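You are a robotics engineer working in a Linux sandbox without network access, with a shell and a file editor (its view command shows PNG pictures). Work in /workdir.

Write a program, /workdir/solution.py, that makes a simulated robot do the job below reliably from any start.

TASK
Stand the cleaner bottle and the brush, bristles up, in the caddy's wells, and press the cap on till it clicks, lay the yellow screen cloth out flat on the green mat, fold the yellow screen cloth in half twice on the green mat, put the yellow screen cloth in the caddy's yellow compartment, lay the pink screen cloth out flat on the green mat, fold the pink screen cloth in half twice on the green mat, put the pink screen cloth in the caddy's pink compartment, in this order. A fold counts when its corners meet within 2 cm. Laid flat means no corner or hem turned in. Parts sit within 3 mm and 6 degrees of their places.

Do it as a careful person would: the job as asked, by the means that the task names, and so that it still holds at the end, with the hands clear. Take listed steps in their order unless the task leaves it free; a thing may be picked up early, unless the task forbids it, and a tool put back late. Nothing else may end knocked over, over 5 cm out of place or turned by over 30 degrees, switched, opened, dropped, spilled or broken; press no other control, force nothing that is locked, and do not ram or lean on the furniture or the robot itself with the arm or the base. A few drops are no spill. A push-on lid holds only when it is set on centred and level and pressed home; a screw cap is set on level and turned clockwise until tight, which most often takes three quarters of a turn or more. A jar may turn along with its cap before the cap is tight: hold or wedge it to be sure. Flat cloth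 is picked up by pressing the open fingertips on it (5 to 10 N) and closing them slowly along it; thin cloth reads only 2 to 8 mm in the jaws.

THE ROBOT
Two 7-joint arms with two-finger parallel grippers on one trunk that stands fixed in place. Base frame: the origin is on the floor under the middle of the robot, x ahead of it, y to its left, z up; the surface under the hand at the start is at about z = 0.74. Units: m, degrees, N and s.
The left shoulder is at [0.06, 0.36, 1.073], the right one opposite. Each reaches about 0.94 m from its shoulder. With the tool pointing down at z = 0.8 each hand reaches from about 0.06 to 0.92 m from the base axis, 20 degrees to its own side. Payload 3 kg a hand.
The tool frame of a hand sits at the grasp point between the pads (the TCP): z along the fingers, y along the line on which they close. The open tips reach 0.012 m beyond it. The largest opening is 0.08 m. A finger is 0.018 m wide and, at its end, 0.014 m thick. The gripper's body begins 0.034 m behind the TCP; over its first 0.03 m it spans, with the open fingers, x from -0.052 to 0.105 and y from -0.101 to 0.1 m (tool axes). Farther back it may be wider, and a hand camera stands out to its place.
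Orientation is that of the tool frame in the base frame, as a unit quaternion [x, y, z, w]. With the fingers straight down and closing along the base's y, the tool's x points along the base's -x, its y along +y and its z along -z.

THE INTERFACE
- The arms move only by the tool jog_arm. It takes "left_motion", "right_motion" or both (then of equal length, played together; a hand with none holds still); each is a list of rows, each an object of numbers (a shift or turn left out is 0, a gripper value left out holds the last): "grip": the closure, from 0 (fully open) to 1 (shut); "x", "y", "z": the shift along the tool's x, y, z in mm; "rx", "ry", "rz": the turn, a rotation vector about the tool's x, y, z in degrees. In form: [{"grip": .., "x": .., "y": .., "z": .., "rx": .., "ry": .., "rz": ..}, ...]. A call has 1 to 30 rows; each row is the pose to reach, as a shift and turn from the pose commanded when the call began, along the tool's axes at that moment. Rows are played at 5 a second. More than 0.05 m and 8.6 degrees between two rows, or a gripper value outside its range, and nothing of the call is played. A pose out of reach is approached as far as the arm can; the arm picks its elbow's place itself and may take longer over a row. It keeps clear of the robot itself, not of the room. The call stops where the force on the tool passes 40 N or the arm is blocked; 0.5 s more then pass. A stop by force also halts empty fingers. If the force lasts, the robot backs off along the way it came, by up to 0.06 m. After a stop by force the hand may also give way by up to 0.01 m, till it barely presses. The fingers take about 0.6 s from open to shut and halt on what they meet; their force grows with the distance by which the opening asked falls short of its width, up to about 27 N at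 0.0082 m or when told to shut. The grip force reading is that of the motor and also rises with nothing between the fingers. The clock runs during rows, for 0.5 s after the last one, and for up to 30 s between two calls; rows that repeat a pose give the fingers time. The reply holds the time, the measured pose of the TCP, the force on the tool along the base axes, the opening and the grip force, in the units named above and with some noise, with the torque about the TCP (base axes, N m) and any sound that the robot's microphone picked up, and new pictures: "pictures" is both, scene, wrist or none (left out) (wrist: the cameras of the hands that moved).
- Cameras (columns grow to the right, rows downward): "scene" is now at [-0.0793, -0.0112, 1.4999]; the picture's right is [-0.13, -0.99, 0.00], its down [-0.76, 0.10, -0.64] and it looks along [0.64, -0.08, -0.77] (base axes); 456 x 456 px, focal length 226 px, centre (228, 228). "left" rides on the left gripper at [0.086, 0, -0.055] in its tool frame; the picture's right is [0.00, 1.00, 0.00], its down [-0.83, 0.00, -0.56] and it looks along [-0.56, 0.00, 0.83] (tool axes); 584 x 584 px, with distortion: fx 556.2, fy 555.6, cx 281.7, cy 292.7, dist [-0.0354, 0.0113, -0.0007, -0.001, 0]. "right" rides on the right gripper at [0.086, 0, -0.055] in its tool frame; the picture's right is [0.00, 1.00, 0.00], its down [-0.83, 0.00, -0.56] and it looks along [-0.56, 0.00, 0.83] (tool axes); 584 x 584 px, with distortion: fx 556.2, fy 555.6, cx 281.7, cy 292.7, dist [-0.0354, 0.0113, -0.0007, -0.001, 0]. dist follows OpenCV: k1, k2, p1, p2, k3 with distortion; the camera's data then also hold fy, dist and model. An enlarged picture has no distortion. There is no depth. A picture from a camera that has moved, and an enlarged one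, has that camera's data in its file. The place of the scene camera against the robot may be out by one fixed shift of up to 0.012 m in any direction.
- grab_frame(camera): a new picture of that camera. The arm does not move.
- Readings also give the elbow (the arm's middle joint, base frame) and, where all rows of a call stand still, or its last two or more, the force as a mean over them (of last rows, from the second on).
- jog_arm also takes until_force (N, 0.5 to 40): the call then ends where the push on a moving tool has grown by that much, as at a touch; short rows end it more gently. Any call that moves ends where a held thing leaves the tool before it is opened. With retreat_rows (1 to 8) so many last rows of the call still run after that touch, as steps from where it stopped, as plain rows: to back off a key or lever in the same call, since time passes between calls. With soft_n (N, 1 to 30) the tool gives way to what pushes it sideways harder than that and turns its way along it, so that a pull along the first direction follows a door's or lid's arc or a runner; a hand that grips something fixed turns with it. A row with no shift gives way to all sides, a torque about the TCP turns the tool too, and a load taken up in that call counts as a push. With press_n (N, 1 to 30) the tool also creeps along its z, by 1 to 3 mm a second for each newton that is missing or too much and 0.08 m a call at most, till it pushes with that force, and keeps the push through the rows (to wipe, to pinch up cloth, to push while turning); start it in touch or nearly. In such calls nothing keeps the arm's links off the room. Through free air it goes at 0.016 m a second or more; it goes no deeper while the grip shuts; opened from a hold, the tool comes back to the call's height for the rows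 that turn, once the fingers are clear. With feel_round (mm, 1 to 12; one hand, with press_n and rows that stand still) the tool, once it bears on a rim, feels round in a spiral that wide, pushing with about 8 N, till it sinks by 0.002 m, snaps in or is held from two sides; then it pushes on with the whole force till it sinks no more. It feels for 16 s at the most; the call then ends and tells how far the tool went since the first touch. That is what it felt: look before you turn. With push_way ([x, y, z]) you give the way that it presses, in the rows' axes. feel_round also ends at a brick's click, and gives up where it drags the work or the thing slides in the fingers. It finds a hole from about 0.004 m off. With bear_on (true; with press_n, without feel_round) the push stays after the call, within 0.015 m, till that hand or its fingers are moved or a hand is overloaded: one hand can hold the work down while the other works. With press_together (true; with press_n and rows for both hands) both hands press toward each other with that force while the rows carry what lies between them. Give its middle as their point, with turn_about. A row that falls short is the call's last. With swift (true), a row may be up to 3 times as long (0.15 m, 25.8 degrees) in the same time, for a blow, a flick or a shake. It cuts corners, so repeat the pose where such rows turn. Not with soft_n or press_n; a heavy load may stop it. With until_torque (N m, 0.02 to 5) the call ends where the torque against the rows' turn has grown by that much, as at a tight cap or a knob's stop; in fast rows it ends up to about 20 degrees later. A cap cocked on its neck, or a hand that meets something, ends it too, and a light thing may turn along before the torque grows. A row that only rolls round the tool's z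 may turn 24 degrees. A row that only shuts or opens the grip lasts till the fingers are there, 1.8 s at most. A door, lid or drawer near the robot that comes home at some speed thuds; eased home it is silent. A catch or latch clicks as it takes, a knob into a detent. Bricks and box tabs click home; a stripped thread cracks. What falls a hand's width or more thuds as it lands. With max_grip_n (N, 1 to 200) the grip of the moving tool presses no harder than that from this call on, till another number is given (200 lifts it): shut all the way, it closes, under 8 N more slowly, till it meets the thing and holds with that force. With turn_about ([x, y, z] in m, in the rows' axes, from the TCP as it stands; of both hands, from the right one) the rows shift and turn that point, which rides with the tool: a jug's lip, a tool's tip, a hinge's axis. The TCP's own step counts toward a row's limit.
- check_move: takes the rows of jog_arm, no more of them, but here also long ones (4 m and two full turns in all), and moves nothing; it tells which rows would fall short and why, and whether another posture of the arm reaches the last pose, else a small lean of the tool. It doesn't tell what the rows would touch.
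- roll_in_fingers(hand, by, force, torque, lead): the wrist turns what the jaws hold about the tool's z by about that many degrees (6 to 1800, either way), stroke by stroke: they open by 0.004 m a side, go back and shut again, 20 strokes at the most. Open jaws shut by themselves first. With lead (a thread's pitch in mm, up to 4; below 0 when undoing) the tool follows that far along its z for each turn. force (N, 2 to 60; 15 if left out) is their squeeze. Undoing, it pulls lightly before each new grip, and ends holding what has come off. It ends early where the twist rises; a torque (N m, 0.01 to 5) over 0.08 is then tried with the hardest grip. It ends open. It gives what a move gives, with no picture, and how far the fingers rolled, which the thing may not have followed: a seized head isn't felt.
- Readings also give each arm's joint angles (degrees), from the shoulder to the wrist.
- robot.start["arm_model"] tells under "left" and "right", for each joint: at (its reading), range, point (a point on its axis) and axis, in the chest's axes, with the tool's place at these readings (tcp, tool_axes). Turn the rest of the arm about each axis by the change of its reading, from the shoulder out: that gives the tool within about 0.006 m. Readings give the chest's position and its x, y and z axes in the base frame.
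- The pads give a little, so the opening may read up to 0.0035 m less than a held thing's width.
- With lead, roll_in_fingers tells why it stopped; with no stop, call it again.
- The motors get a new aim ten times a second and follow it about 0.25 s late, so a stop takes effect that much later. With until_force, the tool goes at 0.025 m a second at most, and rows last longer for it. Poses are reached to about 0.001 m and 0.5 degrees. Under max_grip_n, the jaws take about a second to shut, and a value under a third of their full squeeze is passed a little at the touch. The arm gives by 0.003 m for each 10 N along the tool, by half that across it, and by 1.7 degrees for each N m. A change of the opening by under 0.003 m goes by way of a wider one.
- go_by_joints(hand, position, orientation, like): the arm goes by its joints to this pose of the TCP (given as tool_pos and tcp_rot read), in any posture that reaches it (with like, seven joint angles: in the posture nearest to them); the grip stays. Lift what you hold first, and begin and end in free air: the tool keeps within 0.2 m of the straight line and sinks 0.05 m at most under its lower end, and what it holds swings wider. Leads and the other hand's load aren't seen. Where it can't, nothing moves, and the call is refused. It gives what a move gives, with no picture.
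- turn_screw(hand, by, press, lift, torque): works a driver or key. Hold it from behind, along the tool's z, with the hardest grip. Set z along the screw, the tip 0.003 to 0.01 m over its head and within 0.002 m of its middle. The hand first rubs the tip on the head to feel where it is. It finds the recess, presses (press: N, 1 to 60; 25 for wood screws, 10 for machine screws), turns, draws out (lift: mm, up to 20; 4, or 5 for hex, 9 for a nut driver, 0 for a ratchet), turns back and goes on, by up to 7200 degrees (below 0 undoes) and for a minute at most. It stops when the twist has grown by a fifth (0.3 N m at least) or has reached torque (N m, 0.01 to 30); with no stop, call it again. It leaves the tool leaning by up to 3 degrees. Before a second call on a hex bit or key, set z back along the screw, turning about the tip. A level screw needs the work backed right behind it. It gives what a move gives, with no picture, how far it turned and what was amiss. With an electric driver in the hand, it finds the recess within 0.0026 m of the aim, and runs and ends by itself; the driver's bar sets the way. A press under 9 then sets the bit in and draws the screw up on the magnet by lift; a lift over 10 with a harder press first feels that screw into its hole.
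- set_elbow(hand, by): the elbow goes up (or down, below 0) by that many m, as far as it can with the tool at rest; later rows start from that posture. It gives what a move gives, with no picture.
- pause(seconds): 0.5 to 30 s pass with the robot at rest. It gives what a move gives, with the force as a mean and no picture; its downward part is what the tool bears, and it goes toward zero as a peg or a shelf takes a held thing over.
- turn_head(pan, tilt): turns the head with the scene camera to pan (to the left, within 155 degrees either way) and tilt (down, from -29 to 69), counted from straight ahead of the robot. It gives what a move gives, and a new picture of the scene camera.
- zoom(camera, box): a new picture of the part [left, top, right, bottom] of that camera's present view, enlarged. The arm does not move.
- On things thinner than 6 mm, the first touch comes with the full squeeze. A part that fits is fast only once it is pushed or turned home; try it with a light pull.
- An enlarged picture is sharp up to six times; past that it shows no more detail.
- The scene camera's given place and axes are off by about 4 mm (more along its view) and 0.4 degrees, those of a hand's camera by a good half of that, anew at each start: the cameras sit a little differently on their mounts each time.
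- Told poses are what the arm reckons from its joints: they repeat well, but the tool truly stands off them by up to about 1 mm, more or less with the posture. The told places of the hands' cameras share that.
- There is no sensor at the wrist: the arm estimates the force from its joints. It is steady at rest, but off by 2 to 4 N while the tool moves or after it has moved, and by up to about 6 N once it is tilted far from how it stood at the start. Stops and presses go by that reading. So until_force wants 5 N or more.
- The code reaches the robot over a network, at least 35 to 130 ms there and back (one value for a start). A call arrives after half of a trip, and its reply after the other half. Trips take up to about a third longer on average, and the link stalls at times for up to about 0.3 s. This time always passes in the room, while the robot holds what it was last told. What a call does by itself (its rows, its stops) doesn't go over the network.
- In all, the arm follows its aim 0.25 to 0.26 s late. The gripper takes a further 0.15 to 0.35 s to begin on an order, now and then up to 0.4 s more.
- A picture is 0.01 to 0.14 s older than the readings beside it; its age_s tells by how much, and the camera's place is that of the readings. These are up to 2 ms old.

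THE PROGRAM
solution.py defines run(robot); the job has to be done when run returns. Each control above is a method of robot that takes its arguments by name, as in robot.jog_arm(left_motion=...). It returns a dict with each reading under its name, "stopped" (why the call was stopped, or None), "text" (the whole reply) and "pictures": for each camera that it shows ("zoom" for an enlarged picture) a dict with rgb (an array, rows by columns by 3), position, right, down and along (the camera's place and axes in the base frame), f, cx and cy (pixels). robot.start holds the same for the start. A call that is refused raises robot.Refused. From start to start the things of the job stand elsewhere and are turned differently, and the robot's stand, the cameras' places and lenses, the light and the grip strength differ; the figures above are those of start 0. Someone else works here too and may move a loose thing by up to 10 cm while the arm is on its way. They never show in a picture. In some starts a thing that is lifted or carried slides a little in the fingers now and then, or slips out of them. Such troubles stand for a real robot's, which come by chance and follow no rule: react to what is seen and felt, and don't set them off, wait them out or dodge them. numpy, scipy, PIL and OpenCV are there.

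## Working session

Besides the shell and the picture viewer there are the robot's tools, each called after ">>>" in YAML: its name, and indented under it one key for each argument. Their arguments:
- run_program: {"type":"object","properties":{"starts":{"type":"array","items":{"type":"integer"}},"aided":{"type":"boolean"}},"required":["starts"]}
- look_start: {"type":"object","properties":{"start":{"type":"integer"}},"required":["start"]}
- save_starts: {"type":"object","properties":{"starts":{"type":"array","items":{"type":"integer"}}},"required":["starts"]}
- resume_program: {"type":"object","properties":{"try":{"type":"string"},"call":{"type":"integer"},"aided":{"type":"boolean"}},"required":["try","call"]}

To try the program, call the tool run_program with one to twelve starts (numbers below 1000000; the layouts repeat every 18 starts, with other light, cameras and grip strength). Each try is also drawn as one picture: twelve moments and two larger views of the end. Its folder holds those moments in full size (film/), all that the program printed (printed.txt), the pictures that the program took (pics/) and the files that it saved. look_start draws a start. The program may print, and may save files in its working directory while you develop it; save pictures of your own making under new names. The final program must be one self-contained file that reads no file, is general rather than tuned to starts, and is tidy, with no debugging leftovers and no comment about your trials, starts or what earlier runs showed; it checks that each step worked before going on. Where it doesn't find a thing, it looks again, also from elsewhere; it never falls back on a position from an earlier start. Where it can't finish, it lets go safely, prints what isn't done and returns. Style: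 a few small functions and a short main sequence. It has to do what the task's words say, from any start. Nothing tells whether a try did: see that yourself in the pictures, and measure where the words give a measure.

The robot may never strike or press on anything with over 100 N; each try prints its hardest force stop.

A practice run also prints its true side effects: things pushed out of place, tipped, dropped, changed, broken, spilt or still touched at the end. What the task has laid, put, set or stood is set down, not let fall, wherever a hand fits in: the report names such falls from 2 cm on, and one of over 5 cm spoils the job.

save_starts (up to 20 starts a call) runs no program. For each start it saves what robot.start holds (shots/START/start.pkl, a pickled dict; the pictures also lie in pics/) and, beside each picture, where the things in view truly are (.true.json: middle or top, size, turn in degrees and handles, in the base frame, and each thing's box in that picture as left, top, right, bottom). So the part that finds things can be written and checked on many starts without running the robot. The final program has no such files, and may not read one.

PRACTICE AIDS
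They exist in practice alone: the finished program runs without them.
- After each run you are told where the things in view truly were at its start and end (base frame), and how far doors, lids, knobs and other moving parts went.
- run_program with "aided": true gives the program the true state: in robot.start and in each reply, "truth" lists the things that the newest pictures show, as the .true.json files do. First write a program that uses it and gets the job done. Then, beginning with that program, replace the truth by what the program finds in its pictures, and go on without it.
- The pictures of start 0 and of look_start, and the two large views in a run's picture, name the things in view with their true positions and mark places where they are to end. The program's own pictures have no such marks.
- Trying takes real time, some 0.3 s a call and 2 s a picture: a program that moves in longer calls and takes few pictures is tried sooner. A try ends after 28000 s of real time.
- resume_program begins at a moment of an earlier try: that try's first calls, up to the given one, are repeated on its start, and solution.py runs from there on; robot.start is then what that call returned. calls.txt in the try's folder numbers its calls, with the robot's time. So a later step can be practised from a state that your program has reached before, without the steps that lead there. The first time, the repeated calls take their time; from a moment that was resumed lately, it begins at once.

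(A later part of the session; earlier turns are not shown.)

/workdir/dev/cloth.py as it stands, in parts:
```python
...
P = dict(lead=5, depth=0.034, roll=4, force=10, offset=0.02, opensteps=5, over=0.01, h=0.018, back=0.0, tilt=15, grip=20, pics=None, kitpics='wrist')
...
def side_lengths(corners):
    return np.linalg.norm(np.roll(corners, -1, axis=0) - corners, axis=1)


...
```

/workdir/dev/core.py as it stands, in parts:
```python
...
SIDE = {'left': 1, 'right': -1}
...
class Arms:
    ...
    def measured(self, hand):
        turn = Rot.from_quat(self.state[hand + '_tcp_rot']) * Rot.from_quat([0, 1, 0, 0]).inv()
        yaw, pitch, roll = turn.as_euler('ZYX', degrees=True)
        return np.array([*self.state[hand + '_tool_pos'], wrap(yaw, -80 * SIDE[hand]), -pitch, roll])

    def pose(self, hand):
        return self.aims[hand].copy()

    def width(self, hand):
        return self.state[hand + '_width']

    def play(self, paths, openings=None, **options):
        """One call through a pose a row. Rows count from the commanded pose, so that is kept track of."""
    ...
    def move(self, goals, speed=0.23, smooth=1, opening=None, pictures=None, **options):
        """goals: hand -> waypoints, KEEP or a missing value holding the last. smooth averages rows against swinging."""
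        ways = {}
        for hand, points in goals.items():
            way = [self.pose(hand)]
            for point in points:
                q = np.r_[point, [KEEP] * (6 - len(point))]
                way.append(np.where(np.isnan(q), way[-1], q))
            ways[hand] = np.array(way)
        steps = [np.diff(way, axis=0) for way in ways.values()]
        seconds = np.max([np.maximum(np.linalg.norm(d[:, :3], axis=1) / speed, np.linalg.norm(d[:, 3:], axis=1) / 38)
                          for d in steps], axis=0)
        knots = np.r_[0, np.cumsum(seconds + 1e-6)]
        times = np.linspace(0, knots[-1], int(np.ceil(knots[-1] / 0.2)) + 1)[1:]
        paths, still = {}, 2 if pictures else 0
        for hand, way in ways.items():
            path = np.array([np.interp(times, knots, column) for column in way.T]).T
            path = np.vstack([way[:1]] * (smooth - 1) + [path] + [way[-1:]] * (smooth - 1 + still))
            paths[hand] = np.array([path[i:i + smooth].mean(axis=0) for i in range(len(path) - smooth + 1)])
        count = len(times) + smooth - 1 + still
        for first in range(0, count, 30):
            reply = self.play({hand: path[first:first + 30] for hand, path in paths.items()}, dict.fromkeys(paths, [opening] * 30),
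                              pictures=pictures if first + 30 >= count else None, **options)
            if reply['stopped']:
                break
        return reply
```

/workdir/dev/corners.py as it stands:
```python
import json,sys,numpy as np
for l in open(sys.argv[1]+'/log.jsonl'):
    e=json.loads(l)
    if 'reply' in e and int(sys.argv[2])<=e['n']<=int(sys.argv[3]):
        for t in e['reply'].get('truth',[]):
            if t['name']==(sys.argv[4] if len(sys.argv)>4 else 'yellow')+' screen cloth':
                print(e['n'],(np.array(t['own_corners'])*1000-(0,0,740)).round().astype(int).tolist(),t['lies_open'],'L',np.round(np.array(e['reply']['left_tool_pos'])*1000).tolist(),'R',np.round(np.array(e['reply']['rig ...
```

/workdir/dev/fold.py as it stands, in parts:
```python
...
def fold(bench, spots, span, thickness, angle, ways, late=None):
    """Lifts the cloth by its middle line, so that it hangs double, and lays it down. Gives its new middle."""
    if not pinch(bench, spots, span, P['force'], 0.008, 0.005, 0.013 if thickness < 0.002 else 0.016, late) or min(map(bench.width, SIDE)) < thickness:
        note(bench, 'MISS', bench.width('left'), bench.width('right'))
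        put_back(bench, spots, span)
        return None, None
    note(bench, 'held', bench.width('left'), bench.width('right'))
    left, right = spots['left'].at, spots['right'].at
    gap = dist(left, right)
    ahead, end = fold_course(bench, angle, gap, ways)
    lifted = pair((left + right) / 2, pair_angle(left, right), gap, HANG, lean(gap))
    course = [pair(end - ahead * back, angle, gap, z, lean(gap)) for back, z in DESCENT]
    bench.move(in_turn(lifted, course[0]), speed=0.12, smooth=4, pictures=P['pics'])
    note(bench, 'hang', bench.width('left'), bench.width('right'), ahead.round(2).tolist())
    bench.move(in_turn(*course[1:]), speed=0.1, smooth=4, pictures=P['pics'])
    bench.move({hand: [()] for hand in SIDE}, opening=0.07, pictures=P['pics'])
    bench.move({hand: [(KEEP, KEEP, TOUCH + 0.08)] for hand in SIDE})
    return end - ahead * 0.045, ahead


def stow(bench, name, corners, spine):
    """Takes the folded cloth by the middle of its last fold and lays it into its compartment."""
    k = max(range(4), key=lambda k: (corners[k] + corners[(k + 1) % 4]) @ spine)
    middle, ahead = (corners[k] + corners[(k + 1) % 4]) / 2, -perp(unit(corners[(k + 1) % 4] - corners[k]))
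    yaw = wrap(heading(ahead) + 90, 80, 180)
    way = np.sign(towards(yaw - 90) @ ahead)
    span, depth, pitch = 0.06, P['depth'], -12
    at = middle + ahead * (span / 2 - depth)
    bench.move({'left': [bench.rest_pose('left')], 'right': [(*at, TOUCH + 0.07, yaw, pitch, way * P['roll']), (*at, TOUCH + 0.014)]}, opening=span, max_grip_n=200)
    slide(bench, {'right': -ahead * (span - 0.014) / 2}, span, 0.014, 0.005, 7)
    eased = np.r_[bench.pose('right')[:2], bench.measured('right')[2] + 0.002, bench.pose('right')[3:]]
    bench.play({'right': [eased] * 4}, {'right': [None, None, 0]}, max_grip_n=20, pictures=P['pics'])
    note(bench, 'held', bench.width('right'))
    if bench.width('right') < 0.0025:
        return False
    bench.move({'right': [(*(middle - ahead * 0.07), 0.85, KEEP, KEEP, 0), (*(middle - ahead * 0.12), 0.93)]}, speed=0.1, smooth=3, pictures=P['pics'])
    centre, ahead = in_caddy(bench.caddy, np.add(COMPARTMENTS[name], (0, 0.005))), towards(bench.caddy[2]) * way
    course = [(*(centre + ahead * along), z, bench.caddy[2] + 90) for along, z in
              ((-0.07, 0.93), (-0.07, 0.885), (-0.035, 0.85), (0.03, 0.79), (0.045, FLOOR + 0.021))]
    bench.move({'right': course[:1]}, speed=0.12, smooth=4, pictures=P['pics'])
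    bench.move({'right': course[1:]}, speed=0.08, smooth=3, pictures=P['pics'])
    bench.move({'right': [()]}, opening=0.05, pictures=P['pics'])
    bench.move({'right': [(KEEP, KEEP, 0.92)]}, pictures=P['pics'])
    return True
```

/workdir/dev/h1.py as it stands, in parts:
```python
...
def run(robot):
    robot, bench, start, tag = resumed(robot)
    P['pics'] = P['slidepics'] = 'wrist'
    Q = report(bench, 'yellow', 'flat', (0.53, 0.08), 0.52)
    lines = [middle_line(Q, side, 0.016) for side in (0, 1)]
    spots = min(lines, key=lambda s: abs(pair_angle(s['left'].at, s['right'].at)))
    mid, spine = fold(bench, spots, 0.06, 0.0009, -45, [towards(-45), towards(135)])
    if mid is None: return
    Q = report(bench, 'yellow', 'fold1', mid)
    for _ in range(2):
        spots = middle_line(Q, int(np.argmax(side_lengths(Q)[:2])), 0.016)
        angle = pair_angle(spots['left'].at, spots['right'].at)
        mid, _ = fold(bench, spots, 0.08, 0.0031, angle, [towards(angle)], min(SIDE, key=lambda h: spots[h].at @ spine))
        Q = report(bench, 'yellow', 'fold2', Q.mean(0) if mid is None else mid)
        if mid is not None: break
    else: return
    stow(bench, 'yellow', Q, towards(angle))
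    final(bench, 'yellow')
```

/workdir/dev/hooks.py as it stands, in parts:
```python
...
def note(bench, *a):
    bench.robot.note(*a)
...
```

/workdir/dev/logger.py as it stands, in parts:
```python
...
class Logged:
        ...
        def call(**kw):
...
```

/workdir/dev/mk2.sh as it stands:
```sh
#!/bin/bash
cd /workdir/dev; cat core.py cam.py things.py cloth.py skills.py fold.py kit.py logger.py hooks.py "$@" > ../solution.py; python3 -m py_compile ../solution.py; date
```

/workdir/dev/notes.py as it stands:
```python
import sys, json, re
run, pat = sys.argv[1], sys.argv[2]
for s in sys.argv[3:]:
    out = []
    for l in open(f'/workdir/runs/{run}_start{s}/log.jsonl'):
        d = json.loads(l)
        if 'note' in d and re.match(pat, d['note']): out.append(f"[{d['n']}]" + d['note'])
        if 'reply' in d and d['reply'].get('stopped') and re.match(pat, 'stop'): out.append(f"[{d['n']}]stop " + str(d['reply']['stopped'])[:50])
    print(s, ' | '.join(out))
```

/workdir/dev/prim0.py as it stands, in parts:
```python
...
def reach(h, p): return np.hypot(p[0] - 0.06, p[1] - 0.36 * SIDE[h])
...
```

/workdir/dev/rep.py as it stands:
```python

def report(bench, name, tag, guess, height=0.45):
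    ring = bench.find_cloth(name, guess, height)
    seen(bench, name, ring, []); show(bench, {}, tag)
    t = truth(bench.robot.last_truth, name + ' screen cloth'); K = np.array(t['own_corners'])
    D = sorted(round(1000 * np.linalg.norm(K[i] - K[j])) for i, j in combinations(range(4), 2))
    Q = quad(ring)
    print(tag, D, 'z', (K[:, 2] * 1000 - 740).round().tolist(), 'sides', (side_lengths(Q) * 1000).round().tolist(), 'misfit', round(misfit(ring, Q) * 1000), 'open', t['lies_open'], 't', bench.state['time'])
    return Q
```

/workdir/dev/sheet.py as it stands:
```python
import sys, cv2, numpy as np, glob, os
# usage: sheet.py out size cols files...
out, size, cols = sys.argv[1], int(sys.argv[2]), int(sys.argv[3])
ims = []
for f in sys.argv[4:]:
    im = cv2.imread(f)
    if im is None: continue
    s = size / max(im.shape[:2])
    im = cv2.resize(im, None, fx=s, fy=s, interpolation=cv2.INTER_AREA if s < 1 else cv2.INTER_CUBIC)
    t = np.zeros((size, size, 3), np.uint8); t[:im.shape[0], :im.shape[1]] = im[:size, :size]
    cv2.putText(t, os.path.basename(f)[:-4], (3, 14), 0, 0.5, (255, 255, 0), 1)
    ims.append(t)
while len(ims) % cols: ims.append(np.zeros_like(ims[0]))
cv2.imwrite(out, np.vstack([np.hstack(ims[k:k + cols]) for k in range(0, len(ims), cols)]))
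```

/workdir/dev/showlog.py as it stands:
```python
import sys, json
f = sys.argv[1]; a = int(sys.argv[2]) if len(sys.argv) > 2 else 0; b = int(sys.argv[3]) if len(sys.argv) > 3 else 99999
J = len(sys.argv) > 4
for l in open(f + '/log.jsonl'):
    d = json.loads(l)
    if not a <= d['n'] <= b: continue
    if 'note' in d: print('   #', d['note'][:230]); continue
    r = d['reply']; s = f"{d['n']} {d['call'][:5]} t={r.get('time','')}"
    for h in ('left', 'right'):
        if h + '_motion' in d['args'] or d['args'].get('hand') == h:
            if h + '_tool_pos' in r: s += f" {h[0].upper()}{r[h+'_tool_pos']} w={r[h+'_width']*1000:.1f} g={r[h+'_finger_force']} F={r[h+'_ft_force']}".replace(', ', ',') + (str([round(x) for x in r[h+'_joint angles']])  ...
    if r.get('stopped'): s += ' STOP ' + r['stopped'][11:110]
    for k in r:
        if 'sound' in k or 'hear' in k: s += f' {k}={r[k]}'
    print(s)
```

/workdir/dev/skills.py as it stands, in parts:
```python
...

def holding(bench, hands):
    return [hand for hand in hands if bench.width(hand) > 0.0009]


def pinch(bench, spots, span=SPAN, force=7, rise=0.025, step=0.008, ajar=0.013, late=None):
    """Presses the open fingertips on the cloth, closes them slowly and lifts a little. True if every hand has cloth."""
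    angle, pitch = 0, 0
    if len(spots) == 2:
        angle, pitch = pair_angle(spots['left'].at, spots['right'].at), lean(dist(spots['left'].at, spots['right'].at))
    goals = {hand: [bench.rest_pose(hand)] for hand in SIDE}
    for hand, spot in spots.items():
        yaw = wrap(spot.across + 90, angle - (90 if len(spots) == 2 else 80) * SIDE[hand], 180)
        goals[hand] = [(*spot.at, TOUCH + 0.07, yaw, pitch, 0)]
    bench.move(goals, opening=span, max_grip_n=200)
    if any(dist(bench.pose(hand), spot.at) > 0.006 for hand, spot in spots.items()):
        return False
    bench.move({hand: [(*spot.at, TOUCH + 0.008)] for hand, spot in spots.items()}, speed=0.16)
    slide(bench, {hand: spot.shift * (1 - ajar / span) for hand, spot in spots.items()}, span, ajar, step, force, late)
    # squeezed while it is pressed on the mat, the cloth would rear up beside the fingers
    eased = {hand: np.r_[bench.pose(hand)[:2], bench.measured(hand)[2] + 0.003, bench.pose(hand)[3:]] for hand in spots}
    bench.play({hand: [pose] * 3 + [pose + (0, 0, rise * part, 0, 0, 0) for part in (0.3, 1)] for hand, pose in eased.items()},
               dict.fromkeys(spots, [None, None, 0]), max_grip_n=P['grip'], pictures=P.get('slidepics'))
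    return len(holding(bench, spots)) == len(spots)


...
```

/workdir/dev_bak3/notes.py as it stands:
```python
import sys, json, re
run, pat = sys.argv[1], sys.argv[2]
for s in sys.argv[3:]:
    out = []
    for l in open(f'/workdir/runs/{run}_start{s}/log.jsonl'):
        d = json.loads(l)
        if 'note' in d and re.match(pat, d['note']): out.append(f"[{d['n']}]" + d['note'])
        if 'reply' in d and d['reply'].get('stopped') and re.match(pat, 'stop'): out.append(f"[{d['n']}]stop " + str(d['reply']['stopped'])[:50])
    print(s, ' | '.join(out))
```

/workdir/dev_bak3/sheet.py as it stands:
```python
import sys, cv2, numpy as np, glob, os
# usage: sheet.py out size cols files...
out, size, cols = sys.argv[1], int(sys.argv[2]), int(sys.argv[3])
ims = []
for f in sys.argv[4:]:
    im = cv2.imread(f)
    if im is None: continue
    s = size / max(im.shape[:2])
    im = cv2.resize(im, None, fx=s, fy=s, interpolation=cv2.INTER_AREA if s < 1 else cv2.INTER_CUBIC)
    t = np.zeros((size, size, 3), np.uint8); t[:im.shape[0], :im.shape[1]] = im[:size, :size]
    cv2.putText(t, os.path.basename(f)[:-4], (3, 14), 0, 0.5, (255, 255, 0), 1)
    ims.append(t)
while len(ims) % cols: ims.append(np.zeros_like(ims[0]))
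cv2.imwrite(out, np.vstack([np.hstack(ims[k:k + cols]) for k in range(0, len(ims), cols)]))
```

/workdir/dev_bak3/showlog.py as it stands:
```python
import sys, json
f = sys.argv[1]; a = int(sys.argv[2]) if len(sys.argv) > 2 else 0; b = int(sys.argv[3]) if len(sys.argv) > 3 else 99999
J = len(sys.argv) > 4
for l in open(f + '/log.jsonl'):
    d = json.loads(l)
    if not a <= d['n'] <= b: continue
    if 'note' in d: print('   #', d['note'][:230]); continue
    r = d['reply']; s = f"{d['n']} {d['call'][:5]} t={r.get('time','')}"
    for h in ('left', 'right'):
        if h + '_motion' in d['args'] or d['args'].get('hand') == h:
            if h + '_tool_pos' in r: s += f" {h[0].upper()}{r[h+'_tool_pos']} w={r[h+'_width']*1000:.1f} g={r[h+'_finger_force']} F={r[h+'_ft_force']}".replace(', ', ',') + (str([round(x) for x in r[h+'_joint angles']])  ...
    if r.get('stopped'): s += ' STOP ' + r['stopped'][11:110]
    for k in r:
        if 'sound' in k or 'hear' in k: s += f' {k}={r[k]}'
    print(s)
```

>>> resume_program:
  try: "runs/024_start3"
  call: 47
  aided: true

```text
start 3: the program crashed; ended at 173 s after 19 calls; force stops 0; side effects: none; picture: runs/031_start3/film.png
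truly, at the start (base frame, m): cleaning caddy middle [0.591, -0.241, 0.758], turned -90.0 degrees; screen cleaner bottle middle [0.541, -0.241, 0.803], turned -90.0 degrees; dusting brush middle [0.641, -0.181, 0.791], turned -90.0 degrees; bottle cap middle [0.446, -0.176, 0.76], turned 90.0 degrees; yellow screen cloth middle [0.489, 0.358, 0.758], its own corners [[0.429, 0.288, 0.741], [0.477, 0.364, 0.741], [0.534, 0.458, 0.741], [0.571, 0.385, 0.753]], 21% lying open; green mat top [0.607, -0.075, 0.74], turned -90.0 degrees; caddy's yellow compartment top [0.494, -0.214, 0.744], turned -90.0 degrees; pink screen cloth middle [0.725, 0.354, 0.761], its own corners [[0.634, 0.305, 0.741], [0.67, 0.413, 0.742], [0.682, 0.453, 0.769], [0.799, 0.278, 0.767]], 27% lying open; caddy's pink compartment top [0.688, -0.214, 0.744], turned -90.0 degrees; orange t-shirt middle [0.57, -0.547, 0.793], its own corners (two of the hem, then the upper outer ends) [[0.691, -0.526, 0.795], [0.687, -0.591, 0.79], [0.6, -0.618, 0.791], [0.605, -0.475, 0.793]], the middle of its top edge [0.696, -0.547, 0.789], 28% lying open; folded orange t-shirt middle [0.58, -0.553, 0.771], turned -89.0 degrees; folded orange t-shirt middle [0.588, -0.548, 0.75], turned -91.0 degrees
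truly, at the end (base frame, m): cleaning caddy middle [0.591, -0.241, 0.758], turned -90.0 degrees; screen cleaner bottle middle [0.541, -0.241, 0.803], turned -90.0 degrees; dusting brush middle [0.645, -0.179, 0.791], turned -107.0 degrees; bottle cap middle [0.446, -0.176, 0.76], turned 90.0 degrees; yellow screen cloth middle [0.511, 0.024, 0.75], its own corners [[0.668, 0.056, 0.741], [0.388, 0.069, 0.741], [0.362, 0.087, 0.741], [0.637, 0.09, 0.741]], 45% lying open; green mat top [0.607, -0.075, 0.74], turned -90.0 degrees; caddy's yellow compartment top [0.494, -0.214, 0.744], turned -90.0 degrees; pink screen cloth middle [0.752, 0.434, 0.756], its own corners [[0.713, 0.381, 0.741], [0.729, 0.419, 0.741], [0.765, 0.501, 0.743], [0.765, 0.44, 0.798]], 17% lying open; caddy's pink compartment top [0.688, -0.214, 0.744], turned -90.0 degrees; orange t-shirt middle [0.57, -0.547, 0.793], its own corners (two of the hem, then the upper outer ends) [[0.691, -0.526, 0.795], [0.687, -0.591, 0.79], [0.6, -0.618, 0.791], [0.605, -0.475, 0.793]], the middle of its top edge [0.696, -0.547, 0.789], 28% lying open; folded orange t-shirt middle [0.58, -0.553, 0.771], turned -89.0 degrees; folded orange t-shirt middle [0.588, -0.548, 0.75], turned -91.0 degrees
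flat [290, 292, 292, 294, 409, 416] z [1.0, 1.0, 1.0, 1.0] sides [290.0, 292.0, 298.0, 291.0] misfit 6 open 0.99 t 118.5
fold1 [172, 264, 296, 299, 365, 367] z [1.0, 1.0, 1.0, 1.0] sides [308.0, 270.0, 282.0, 183.0] misfit 21 open 0.78 t 142.0
fold2 [32, 46, 250, 275, 280, 308] z [1.0, 1.0, 1.0, 1.0] sides [233.0, 236.0, 163.0, 320.0] misfit 75 open 0.45 t 172.7
Traceback (most recent call last):
  File "solution.py", line 1178, in run
    stow(bench, 'yellow', Q, towards(angle))
    ~~~~^^^^^^^^^^^^^^^^^^^^^^^^^^^^^^^^^^^^
  File "solution.py", line 918, in stow
    bench.move({'left': [bench.rest_pose('left')], 'right': [(*at, TOUCH + 0.07, yaw, pitch, way * P['roll']), (*at, TOUCH + 0.014)]}, opening=span, max_grip_n=200)
    ~~~~~~~~~~^^^^^^^^^^^^^^^^^^^^^^^^^^^^^^^^^^^^^^^^^^^^^^^^^^^^^^^^^^^^^^^^^^^^^^^^^^^^^^^^^^^^^^^^^^^^^^^^^^^^^^^^^^^^^^^^^^^^^^^^^^^^^^^^^^^^^^^^^^^^^^^^^^^^^^
  File "solution.py", line 99, in move
    seconds = np.max([np.maximum(np.linalg.norm(d[:, :3], axis=1) / speed, np.linalg.norm(d[:, 3:], axis=1) / 38)
ValueError: setting an array element with a sequence. The requested array has an inhomogeneous shape after 1 dimensions. The detected shape was (2,) + inhomogeneous part.
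```

```bash
cd /workdir; R=031; python3 dev/corners.py runs/${R}_start3 10 41 | cut -c1-90 | uniq -f1; python3 dev/notes.py $R 'held|MISS|hang|stop' 3; P=runs/${R}_start3/pics; python3 dev/sheet.py view/a.png 280 5 runs/${R}_start3/o[1-2].jpg $(ls $P/*.png | tail -20 | head -6) $(ls $P/*.png | tail -8)
```

```text
10 [[665, -36, 1], [402, -53, 1], [429, 245, 1], [601, 253, 1]] 0.78 L [578.0, 28.0, 1099.
11 [[665, -36, 1], [402, -53, 1], [429, 245, 1], [601, 253, 1]] 0.78 L [623.0, 91.0, 823.0
12 [[665, -36, 1], [402, -53, 1], [429, 245, 1], [601, 253, 1]] 0.78 L [624.0, 91.0, 760.0
13 [[677, 2, 1], [393, -14, 1], [410, 211, 1], [630, 219, 1]] 0.68 L [624.0, 91.0, 754.0] 
14 [[679, -4, 1], [390, -18, 1], [409, 213, 1], [629, 221, 1]] 0.71 L [623.0, 92.0, 763.0]
15 [[678, 119, 67], [400, 125, 40], [382, 113, 24], [618, 177, 29]] 0.19 L [616.0, 140.0, 
16 [[668, 57, 1], [387, 68, 1], [361, 86, 1], [634, 91, 1]] 0.45 L [612.0, -36.0, 759.0] R
17 [[668, 56, 1], [388, 69, 1], [362, 87, 1], [637, 90, 1]] 0.45 L [612.0, -36.0, 759.0] R
18 [[668, 56, 1], [388, 69, 1], [362, 87, 1], [637, 90, 1]] 0.45 L [612.0, -36.0, 833.0] R
19 [[668, 56, 1], [388, 69, 1], [362, 87, 1], [637, 90, 1]] 0.45 L [514.0, -52.0, 1100.0] 
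3 [5]stop stopped in row 2 (right hand): the held thing left | [5]held 0.0123 0.0126 | [6]hang 0.0123 0.0126 [0.71, -0.71] | [14]held 0.0035 0.0146 | [15]hang 0.0035 0.0144 [0.009999999776482582, -1.0]
```

View /workdir/view/a.png

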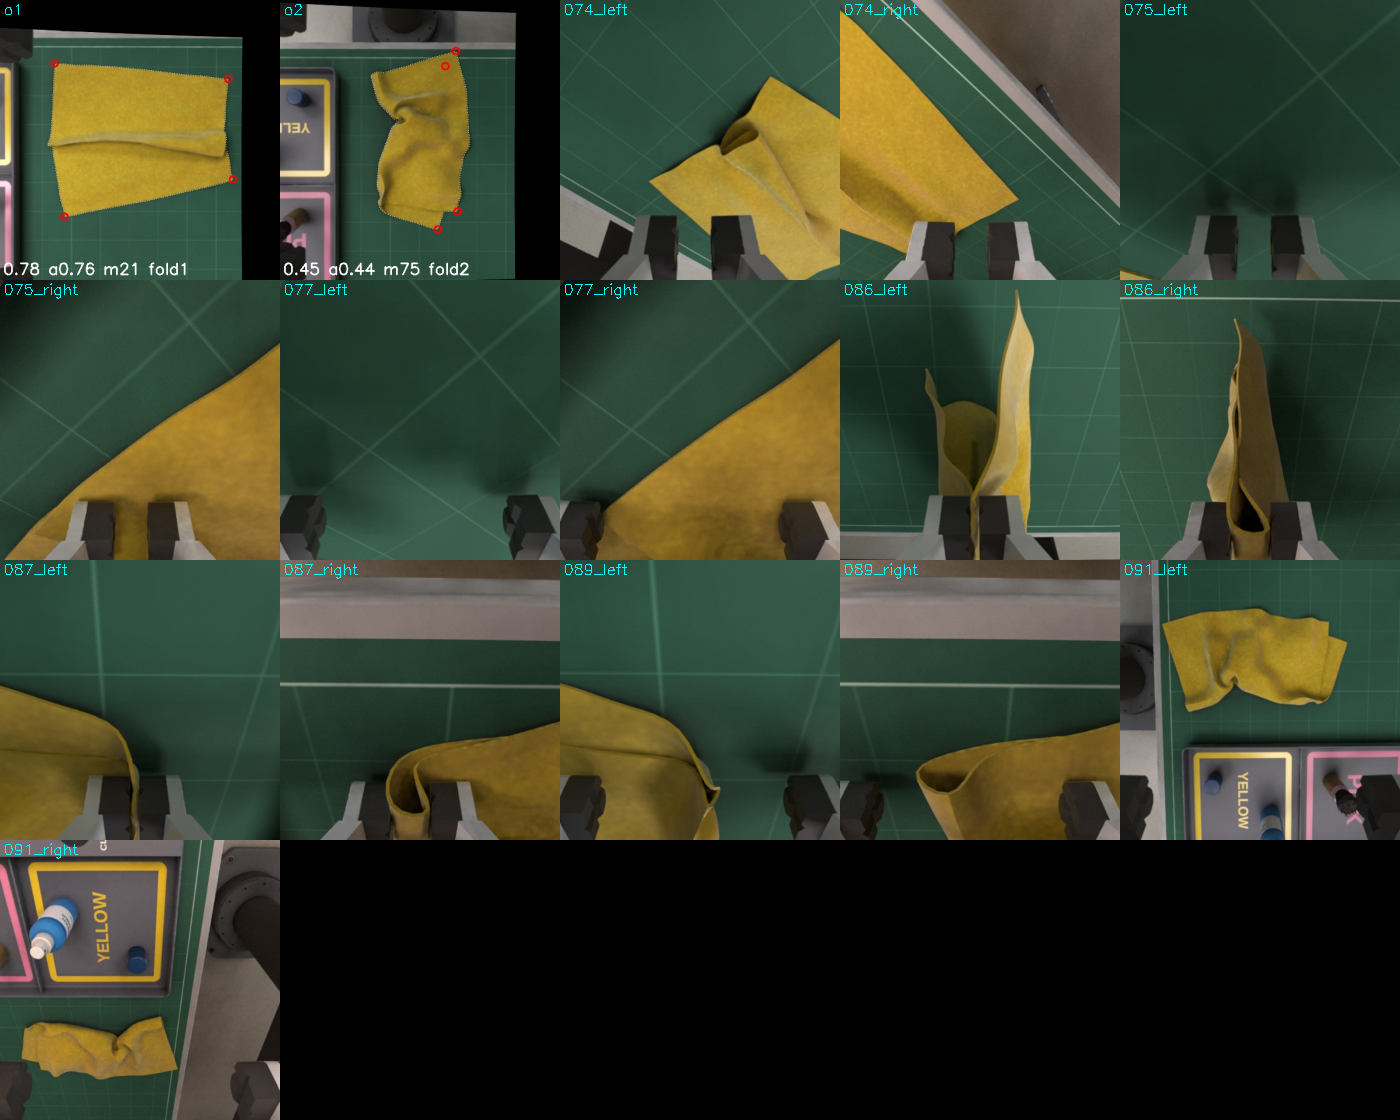

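```bash
cd /workdir; python3 dev/showlog.py runs/031_start3 3 6 | cut -c1-220;  python3 dev/showlog.py runs/031_start3 12 17 | cut -c1-220; python3 - <<'EOF'
import json
for l in open('/workdir/runs/031_start3/log.jsonl'):
    e=json.loads(l)
    if e['n']==14 and 'reply' in e: print(e['args'], e['reply']['text'][-500:])
EOF
```

```text
3 jog_a t=122.2 L[0.5257,0.2058,0.7606] w=59.7 g=0.1 F=[0.5,0.4,-0.4] R[0.5219,-0.0567,0.7608] w=60.1 g=0.0 F=[0.9,-0.3,0.4]
4 jog_a t=126.5 L[0.5266,0.2049,0.7538] w=13.3 g=2.2 F=[0.1,-0.3,10.6] R[0.5226,-0.0551,0.7542] w=13.7 g=2.6 F=[-1.3,-1.1,9.1]
5 jog_a t=127.5 L[0.5254,0.2049,0.7558] w=12.3 g=0.0 F=[0.0,-1.1,0.1] R[0.5222,-0.0561,0.756] w=12.6 g=0.0 F=[0.6,0.1,0.0] STOP row 2 (right hand): the held thing left the tool; the commanded pose is now the measured one
   # held 0.0123 0.0126
6 jog_a t=132.3 L[0.554,0.2975,0.9048] w=12.3 g=0.0 F=[-0.5,-0.5,0.9] R[0.3694,0.1114,0.9056] w=12.6 g=0.1 F=[-0.8,-0.2,0.7]
   # hang 0.0123 0.0126 [0.71, -0.71]
12 jog_a t=149.7 L[0.6238,0.0914,0.7605] w=79.6 g=0.1 F=[-0.1,-0.1,1.1] R[0.4287,0.0905,0.761] w=80.0 g=0.0 F=[-2.3,-0.6,1.5]
13 jog_a t=155.8 L[0.6239,0.091,0.754] w=16.3 g=1.8 F=[-0.4,0.5,11.1] R[0.4296,0.0923,0.7541] w=17.2 g=1.7 F=[-0.1,-1.1,10.5]
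14 jog_a t=158.3 L[0.6233,0.0918,0.7634] w=3.5 g=24.9 F=[-1.1,-0.2,0.7] R[0.4284,0.0902,0.763] w=14.6 g=17.0 F=[-0.4,0.1,-0.1]
   # held 0.0035 0.0146
15 jog_a t=162.1 L[0.6155,0.1401,0.9051] w=3.5 g=24.3 F=[-0.1,-0.4,1.4] R[0.4238,0.1264,0.9048] w=14.4 g=16.9 F=[-0.3,1.5,-1.1]
   # hang 0.0035 0.0144 [0.009999999776482582, -1.0]
16 jog_a t=166.1 L[0.6125,-0.0359,0.7594] w=3.5 g=25.2 F=[-0.1,0.5,1.9] R[0.4168,-0.038,0.7588] w=14.4 g=17.3 F=[0.0,0.7,0.9]
17 jog_a t=168.0 L[0.6122,-0.0363,0.7594] w=69.9 g=0.0 F=[0.1,0.5,1.0] R[0.4168,-0.0379,0.759] w=70.5 g=0.0 F=[0.2,0.6,0.2]
{'max_grip_n': 20, 'pictures': 'wrist', 'left_motion': [5, {'x': 0.0, 'y': 0.0, 'z': -14.499999999999961, 'rx': 0.0, 'ry': 0.0, 'rz': 0.0}], 'right_motion': [5, {'x': 0.0, 'y': 0.0, 'z': -14.499999999999961, 'rx': 0.0, 'ry': 0.0, 'rz': 0.0}]} -0.4, 0.1, -0.1]
right_wrist_torque: [0.07, 0.08, -0.23]
right_width: 0.0146
right_finger_force: 17.0
right_joint angles: [26.4, 39.3, 22.6, 117.0, -29.7, 29.1, 70.3]
right_elbow: [0.2778, -0.217, 1.2689]
left joints allow a turn about the tool's z of: [90.0, -80.0]
right joints allow a turn about the tool's z of: [100.0, -300.0]
chest position: [0.0001, -0.0, 1.0731]
chest axes: [[1.0, 0.0, 0.0], [0.0, 1.0, 0.0], [0.0, 0.0, 1.0]]
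head pan, tilt: [-5.4, 50.1]
stops so far: 2, the hardest at 40 N
```

```bash
cd /workdir/dev; python3 - <<'EOF'
s = open('skills.py').read()
a = s.index("    # squeezed while it is pressed"); b = s.index("    return len(holding(bench, spots))")
s = s[:a] + '''    squeeze(bench, spots, rise)
''' + s[b:]
s = s.replace("def holding(", '''def squeeze(bench, hands, rise):
    """Eases the fingertips off the mat, shuts them and lifts. Cloth that is squeezed and pressed at once rears up."""
    eased = {hand: np.r_[bench.pose(hand)[:2], bench.measured(hand)[2] + 0.003, bench.pose(hand)[3:]] for hand in hands}
    paths = {hand: [pose + (0, 0, rise * part, 0, 0, 0) for part in (0, 0, 0, 0.3, 1)] for hand, pose in eased.items()}
    for openings in ([None, 0], [0], [0]):
        if not bench.play(paths, dict.fromkeys(hands, openings), max_grip_n=P['grip'], pictures=P.get('slidepics'))['stopped']:
            break


def holding(''')
open('skills.py', 'w').write(s)
s = open('core.py').read()
s = s.replace('''        ways = {}
        for hand, points in goals.items():
            way = [self.pose(hand)]
            for point in points:
''', '''        ways, most = {}, max(map(len, goals.values()))
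        for hand, points in goals.items():
            way = [self.pose(hand)]
            for point in [*points, *[()] * (most - len(points))]:
''')
open('core.py', 'w').write(s)
s = open('fold.py').read()
a = s.index("    eased = np.r_"); b = s.index("    note(bench, 'held', bench.width('right'))")
s = s[:a] + "    squeeze(bench, ['right'], 0.004)\n" + s[b:]
s = s.replace("or min(map(bench.width, SIDE)) < thickness:", "or not all(thickness < bench.width(hand) < 0.009 for hand in SIDE):")
open('fold.py', 'w').write(s)
s = open('h1.py').read()
s = s.replace("    Q = report(bench, 'yellow', 'fold1', mid)\n", "    Q = report(bench, 'yellow', 'fold1', mid)\n    if side_lengths(Q).min() > 0.165: return\n")
open('h1.py', 'w').write(s)
EOF
./mk2.sh known_gen.py rep.py h1.py
```

```text
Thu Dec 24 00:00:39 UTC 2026
```

>>> resume_program:
  try: "runs/024_start3"
  call: 47
  aided: true

```text
start 3: the program ran to its end; ended at 197 s after 28 calls; force stops 0; side effects: none; picture: runs/032_start3/film.png
truly, at the start (base frame, m): cleaning caddy middle [0.591, -0.241, 0.758], turned -90.0 degrees; screen cleaner bottle middle [0.541, -0.241, 0.803], turned -90.0 degrees; dusting brush middle [0.641, -0.181, 0.791], turned -90.0 degrees; bottle cap middle [0.446, -0.176, 0.76], turned 90.0 degrees; yellow screen cloth middle [0.489, 0.358, 0.758], its own corners [[0.429, 0.288, 0.741], [0.477, 0.364, 0.741], [0.534, 0.458, 0.741], [0.571, 0.385, 0.753]], 21% lying open; green mat top [0.607, -0.075, 0.74], turned -90.0 degrees; caddy's yellow compartment top [0.494, -0.214, 0.744], turned -90.0 degrees; pink screen cloth middle [0.725, 0.354, 0.761], its own corners [[0.634, 0.305, 0.741], [0.67, 0.413, 0.742], [0.682, 0.453, 0.769], [0.799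, 0.278, 0.767]], 27% lying open; caddy's pink compartment top [0.688, -0.214, 0.744], turned -90.0 degrees; orange t-shirt middle [0.57, -0.547, 0.793], its own corners (two of the hem, then the upper outer ends) [[0.691, -0.526, 0.795], [0.687, -0.591, 0.79], [0.6, -0.618, 0.791], [0.605, -0.475, 0.793]], the middle of its top edge [0.696, -0.547, 0.789], 28% lying open; folded orange t-shirt middle [0.58, -0.553, 0.771], turned -89.0 degrees; folded orange t-shirt middle [0.588, -0.548, 0.75], turned -91.0 degrees
truly, at the end (base frame, m): cleaning caddy middle [0.591, -0.241, 0.758], turned -90.0 degrees; screen cleaner bottle middle [0.561, -0.239, 0.803], turned -91.0 degrees; dusting brush middle [0.644, -0.18, 0.791], turned -106.0 degrees; bottle cap middle [0.452, -0.172, 0.764], turned 86.0 degrees; yellow screen cloth middle [0.476, -0.202, 0.761], its own corners [[0.43, -0.129, 0.757], [0.427, -0.131, 0.759], [0.469, -0.138, 0.781], [0.437, -0.138, 0.751]], 23% lying open; green mat top [0.607, -0.075, 0.74], turned -90.0 degrees; caddy's yellow compartment top [0.494, -0.214, 0.744], turned -90.0 degrees; pink screen cloth middle [0.752, 0.434, 0.756], its own corners [[0.713, 0.381, 0.741], [0.729, 0.419, 0.741], [0.765, 0.501, 0.743], [0.765, 0.44, 0.798]], 17% lying open; caddy's pink compartment top [0.688, -0.214, 0.744], turned -90.0 degrees; orange t-shirt middle [0.57, -0.547, 0.793], its own corners (two of the hem, then the upper outer ends) [[0.691, -0.526, 0.795], [0.687, -0.591, 0.79], [0.6, -0.618, 0.791], [0.605, -0.475, 0.793]], the middle of its top edge [0.696, -0.547, 0.789], 28% lying open; folded orange t-shirt middle [0.58, -0.553, 0.771], turned -89.0 degrees; folded orange t-shirt middle [0.588, -0.548, 0.75], turned -91.0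 degrees
flat [290, 292, 292, 294, 409, 416] z [1.0, 1.0, 1.0, 1.0] sides [291.0, 292.0, 298.0, 291.0] misfit 6 open 0.99 t 118.5
fold1 [4, 7, 296, 296, 298, 298] z [1.0, 1.0, 2.0, 1.0] sides [148.0, 299.0, 146.0, 299.0] misfit 6 open 0.51 t 144.0
fold2 [3, 6, 9, 15, 17, 19] z [2.0, 2.0, 1.0, 1.0] sides [151.0, 152.0, 152.0, 150.0] misfit 4 open 0.27 t 171.1
end [4, 13, 15, 44, 47, 48] [[0.43, -0.129, 0.757], [0.427, -0.131, 0.759], [0.469, -0.138, 0.781], [0.437, -0.138, 0.751]] [0.476, -0.202, 0.761] 0.23
```

```bash
cd /workdir; R=032; python3 dev/corners.py runs/${R}_start3 10 41 | cut -c1-90 | uniq -f1; python3 dev/notes.py $R 'held|MISS|hang|stop' 3; P=runs/${R}_start3/pics; python3 dev/sheet.py view/a.png 280 5 runs/${R}_start3/o[1-2].jpg $(ls $P/*.png | tail -20 | head -6) $(ls $P/*.png | tail -8)
```

```text
10 [[418, 40, 1], [414, 42, 1], [624, 253, 2], [629, 248, 1]] 0.51 L [578.0, 28.0, 1099.0]
11 [[418, 40, 1], [414, 42, 1], [624, 253, 2], [629, 248, 1]] 0.51 L [527.0, 137.0, 822.0]
12 [[418, 40, 1], [415, 42, 1], [624, 253, 2], [629, 248, 1]] 0.52 L [527.0, 137.0, 760.0]
13 [[441, 62, 1], [439, 63, 2], [602, 231, 1], [607, 228, 1]] 0.42 L [530.0, 136.0, 756.0]
14 [[443, 66, 1], [440, 67, 2], [596, 226, 2], [599, 222, 1]] 0.39 L [529.0, 136.0, 766.0]
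15 [[353, -27, 39], [351, -21, 49], [373, -10, 41], [371, -19, 38]] 0.07 L [370.0, -27.0, 
16 [[429, 51, 2], [428, 54, 3], [435, 67, 1], [434, 48, 1]] 0.22 L [516.0, 124.0, 763.0] R
17 [[429, 51, 2], [428, 54, 2], [435, 67, 1], [434, 48, 1]] 0.27 L [516.0, 123.0, 765.0] R
18 [[429, 51, 2], [428, 54, 2], [435, 67, 1], [434, 48, 1]] 0.27 L [515.0, 127.0, 826.0] R
19 [[429, 51, 2], [428, 54, 2], [435, 67, 1], [434, 48, 1]] 0.27 L [524.0, -4.0, 1094.0] R
20 [[429, 51, 2], [428, 54, 2], [435, 67, 1], [434, 48, 1]] 0.27 L [450.0, 277.0, 1029.0] 
21 [[428, 57, 2], [427, 60, 3], [435, 73, 1], [433, 54, 1]] 0.25 L [450.0, 277.0, 1030.0] 
22 [[422, 55, 2], [422, 58, 3], [430, 71, 1], [427, 51, 1]] 0.25 L [450.0, 277.0, 1030.0] 
23 [[448, 68, 46], [447, 69, 48], [469, 99, 55], [471, 82, 42]] 0.08 L [450.0, 277.0, 1030
24 [[425, -137, 46], [416, -140, 48], [451, -134, 54], [441, -147, 41]] 0.08 L [450.0, 277
25 [[452, -124, 26], [449, -127, 26], [484, -139, 31], [458, -135, 15]] 0.2 L [450.0, 277.
26 [[432, -129, 16], [429, -131, 18], [470, -138, 42], [438, -138, 11]] 0.23 L [450.0, 277
27 [[430, -129, 17], [427, -131, 19], [469, -138, 41], [437, -138, 11]] 0.23 L [450.0, 277
3 [4]stop stopped in row 16 (left hand): the held thing left | [5]held 0.0026 0.0026 | [6]hang 0.0026 0.0027 [0.71, -0.71] | [14]held 0.0049 0.0043 | [15]hang 0.0049 0.0043 [0.6899999976158142, 0.7200000286102295] | [22]held 0.0046
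```

View /workdir/view/a.png

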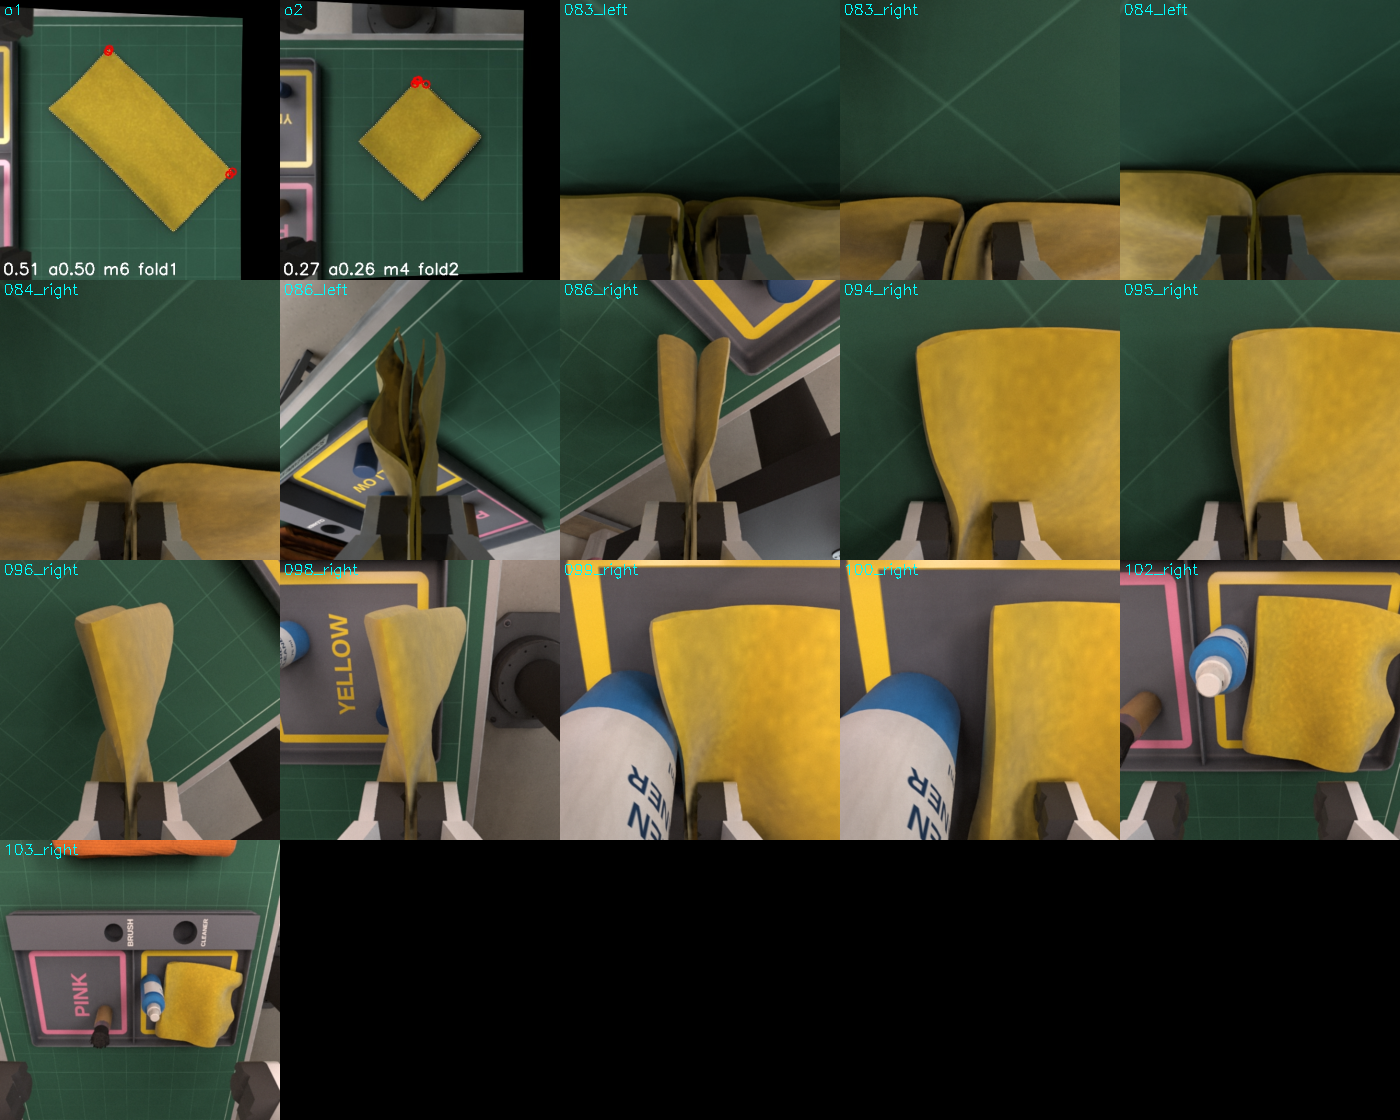

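```bash
cd /workdir
python3 dev/notes.py 025 'carried|lowered|felt' 18 19 20 21 22 26 | sed 's/chest position[^|]*//g; s/right joints allow[^|]*//g' | tr -d '\n' | sed 's/\(felt [0-9.-]*\)[^|]*/\1 /g' | cut -c1-3500; echo; python3 dev/showlog.py runs/025_start19 0 100 | tail -22 | cut -c1-200
```

```text
18 [9]carried bottle [0.0, 0.9] z0.789 t1 | [10]lowered 0.0 | [18]carried brush [1.6, 0.3] z0.79 t1 | [19]lowered -0.0006 | [28]carried cap [0.6, 1.1] z0.876 t0 | [29]lowered 0.002119 [9]carried bottle [-0.6, 0.5] z0.789 t1 | [10]lowered -0.0001 | [18]carried brush [-2.2, 0.5] z0.789 t1 | [19]lowered 0.0294 | [20]felt 0.0001 | [29]carried cap [0.4, 2.1] z0.876 t0 | [30]lowered 0.013 | [31]felt 0.0017 | [10]lowered 0.0318 | [11]felt 0.0313 | [10]lowered 0.0003 | [18]carried brush [-0.6, -0.4] z0.789 t1 | [19]lowered 0.0301 | [20]felt 0.0002 | [29]carried cap [-0.0, 0.1] z0.876 t0 | [30]lowered 0.0125 | [31]felt 0.0018 | [10]lowered -0.0001 | [18]carried brush [1.2, -0.5] z0.791 t0 | [19]lowered -0.0006 | [28]carried cap [0.4, -0.3] z0.876 t0 | [29]lowered 0.0125 | [30]felt 0.002 | [10]lowered 0.0321 | [11]felt 0.0315 

28 jog_a t=73.8 R[0.4495,-0.1801,0.7659] w=26.5 g=31.8 F=[-0.5,-3.4,3.0]
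29 jog_a t=77.2 R[0.5309,-0.3368,0.8977] w=26.5 g=32.3 F=[-0.9,-0.7,1.8]
   # carried cap [0.4, 2.1] z0.876 t0
30 jog_a t=79.4 R[0.5316,-0.3364,0.869] w=26.5 g=31.4 F=[-0.3,-0.5,2.5] STOP row 8 (right hand): the force on the tool changed by as much as was asked; the commanded pose now l
   # lowered 0.013
31 jog_a t=82.5 R[0.5341,-0.3345,0.8577] w=26.5 g=32.1 F=[0.2,0.0,2.9] STOP row 5 (right hand): it sank and bears again, or is held from two sides; the commanded pose is now t heard=snap
   # felt 0.0017  touch: [0.002, 0.0016, -0.0103]
chest position: [-0.0, -0.0, 1.0729]
chest axes: [[1.0, 0.0, 0.0], [0.0, 1.0, 0.0], [0.0, 0.0, 1.0]]
head pan, tilt: [-5.8, 51.4]
heard: snap
stopped in row 5 (right hand): it sank and 
32 jog_a t=84.7 R[0.5352,-0.3347,0.8574] w=26.5 g=32.1 F=[-7.0,0.7,28.8]
   # pressed 0.0014 es: [-17.4, 11.5, 19.4, 142.0, -8.7, 27.5, -80.9]
right_elbow: [0.2011, -0.3749, 1.367]
right joints allow a turn about the tool's z of: [210.0, -160.0]
chest position: [-0.0006, 0.0002, 1.073]
chest axes: [[1.0, 0.
33 jog_a t=86.9 R[0.5351,-0.335,0.8576] w=44.5 g=0.1 F=[-1.1,-0.2,1.3]
34 jog_a t=87.8 R[0.5344,-0.3352,0.8873] w=44.5 g=0.2 F=[0.4,-0.6,1.5]
35 jog_a t=89.7 R[0.5991,-0.351,1.1123] w=79.6 g=0.1 F=[3.2,-2.0,3.9]
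   # end bottle [-2.4, 0.4] z0.744 t0 brush [-1.8, -0.8] z0.744 t0
```

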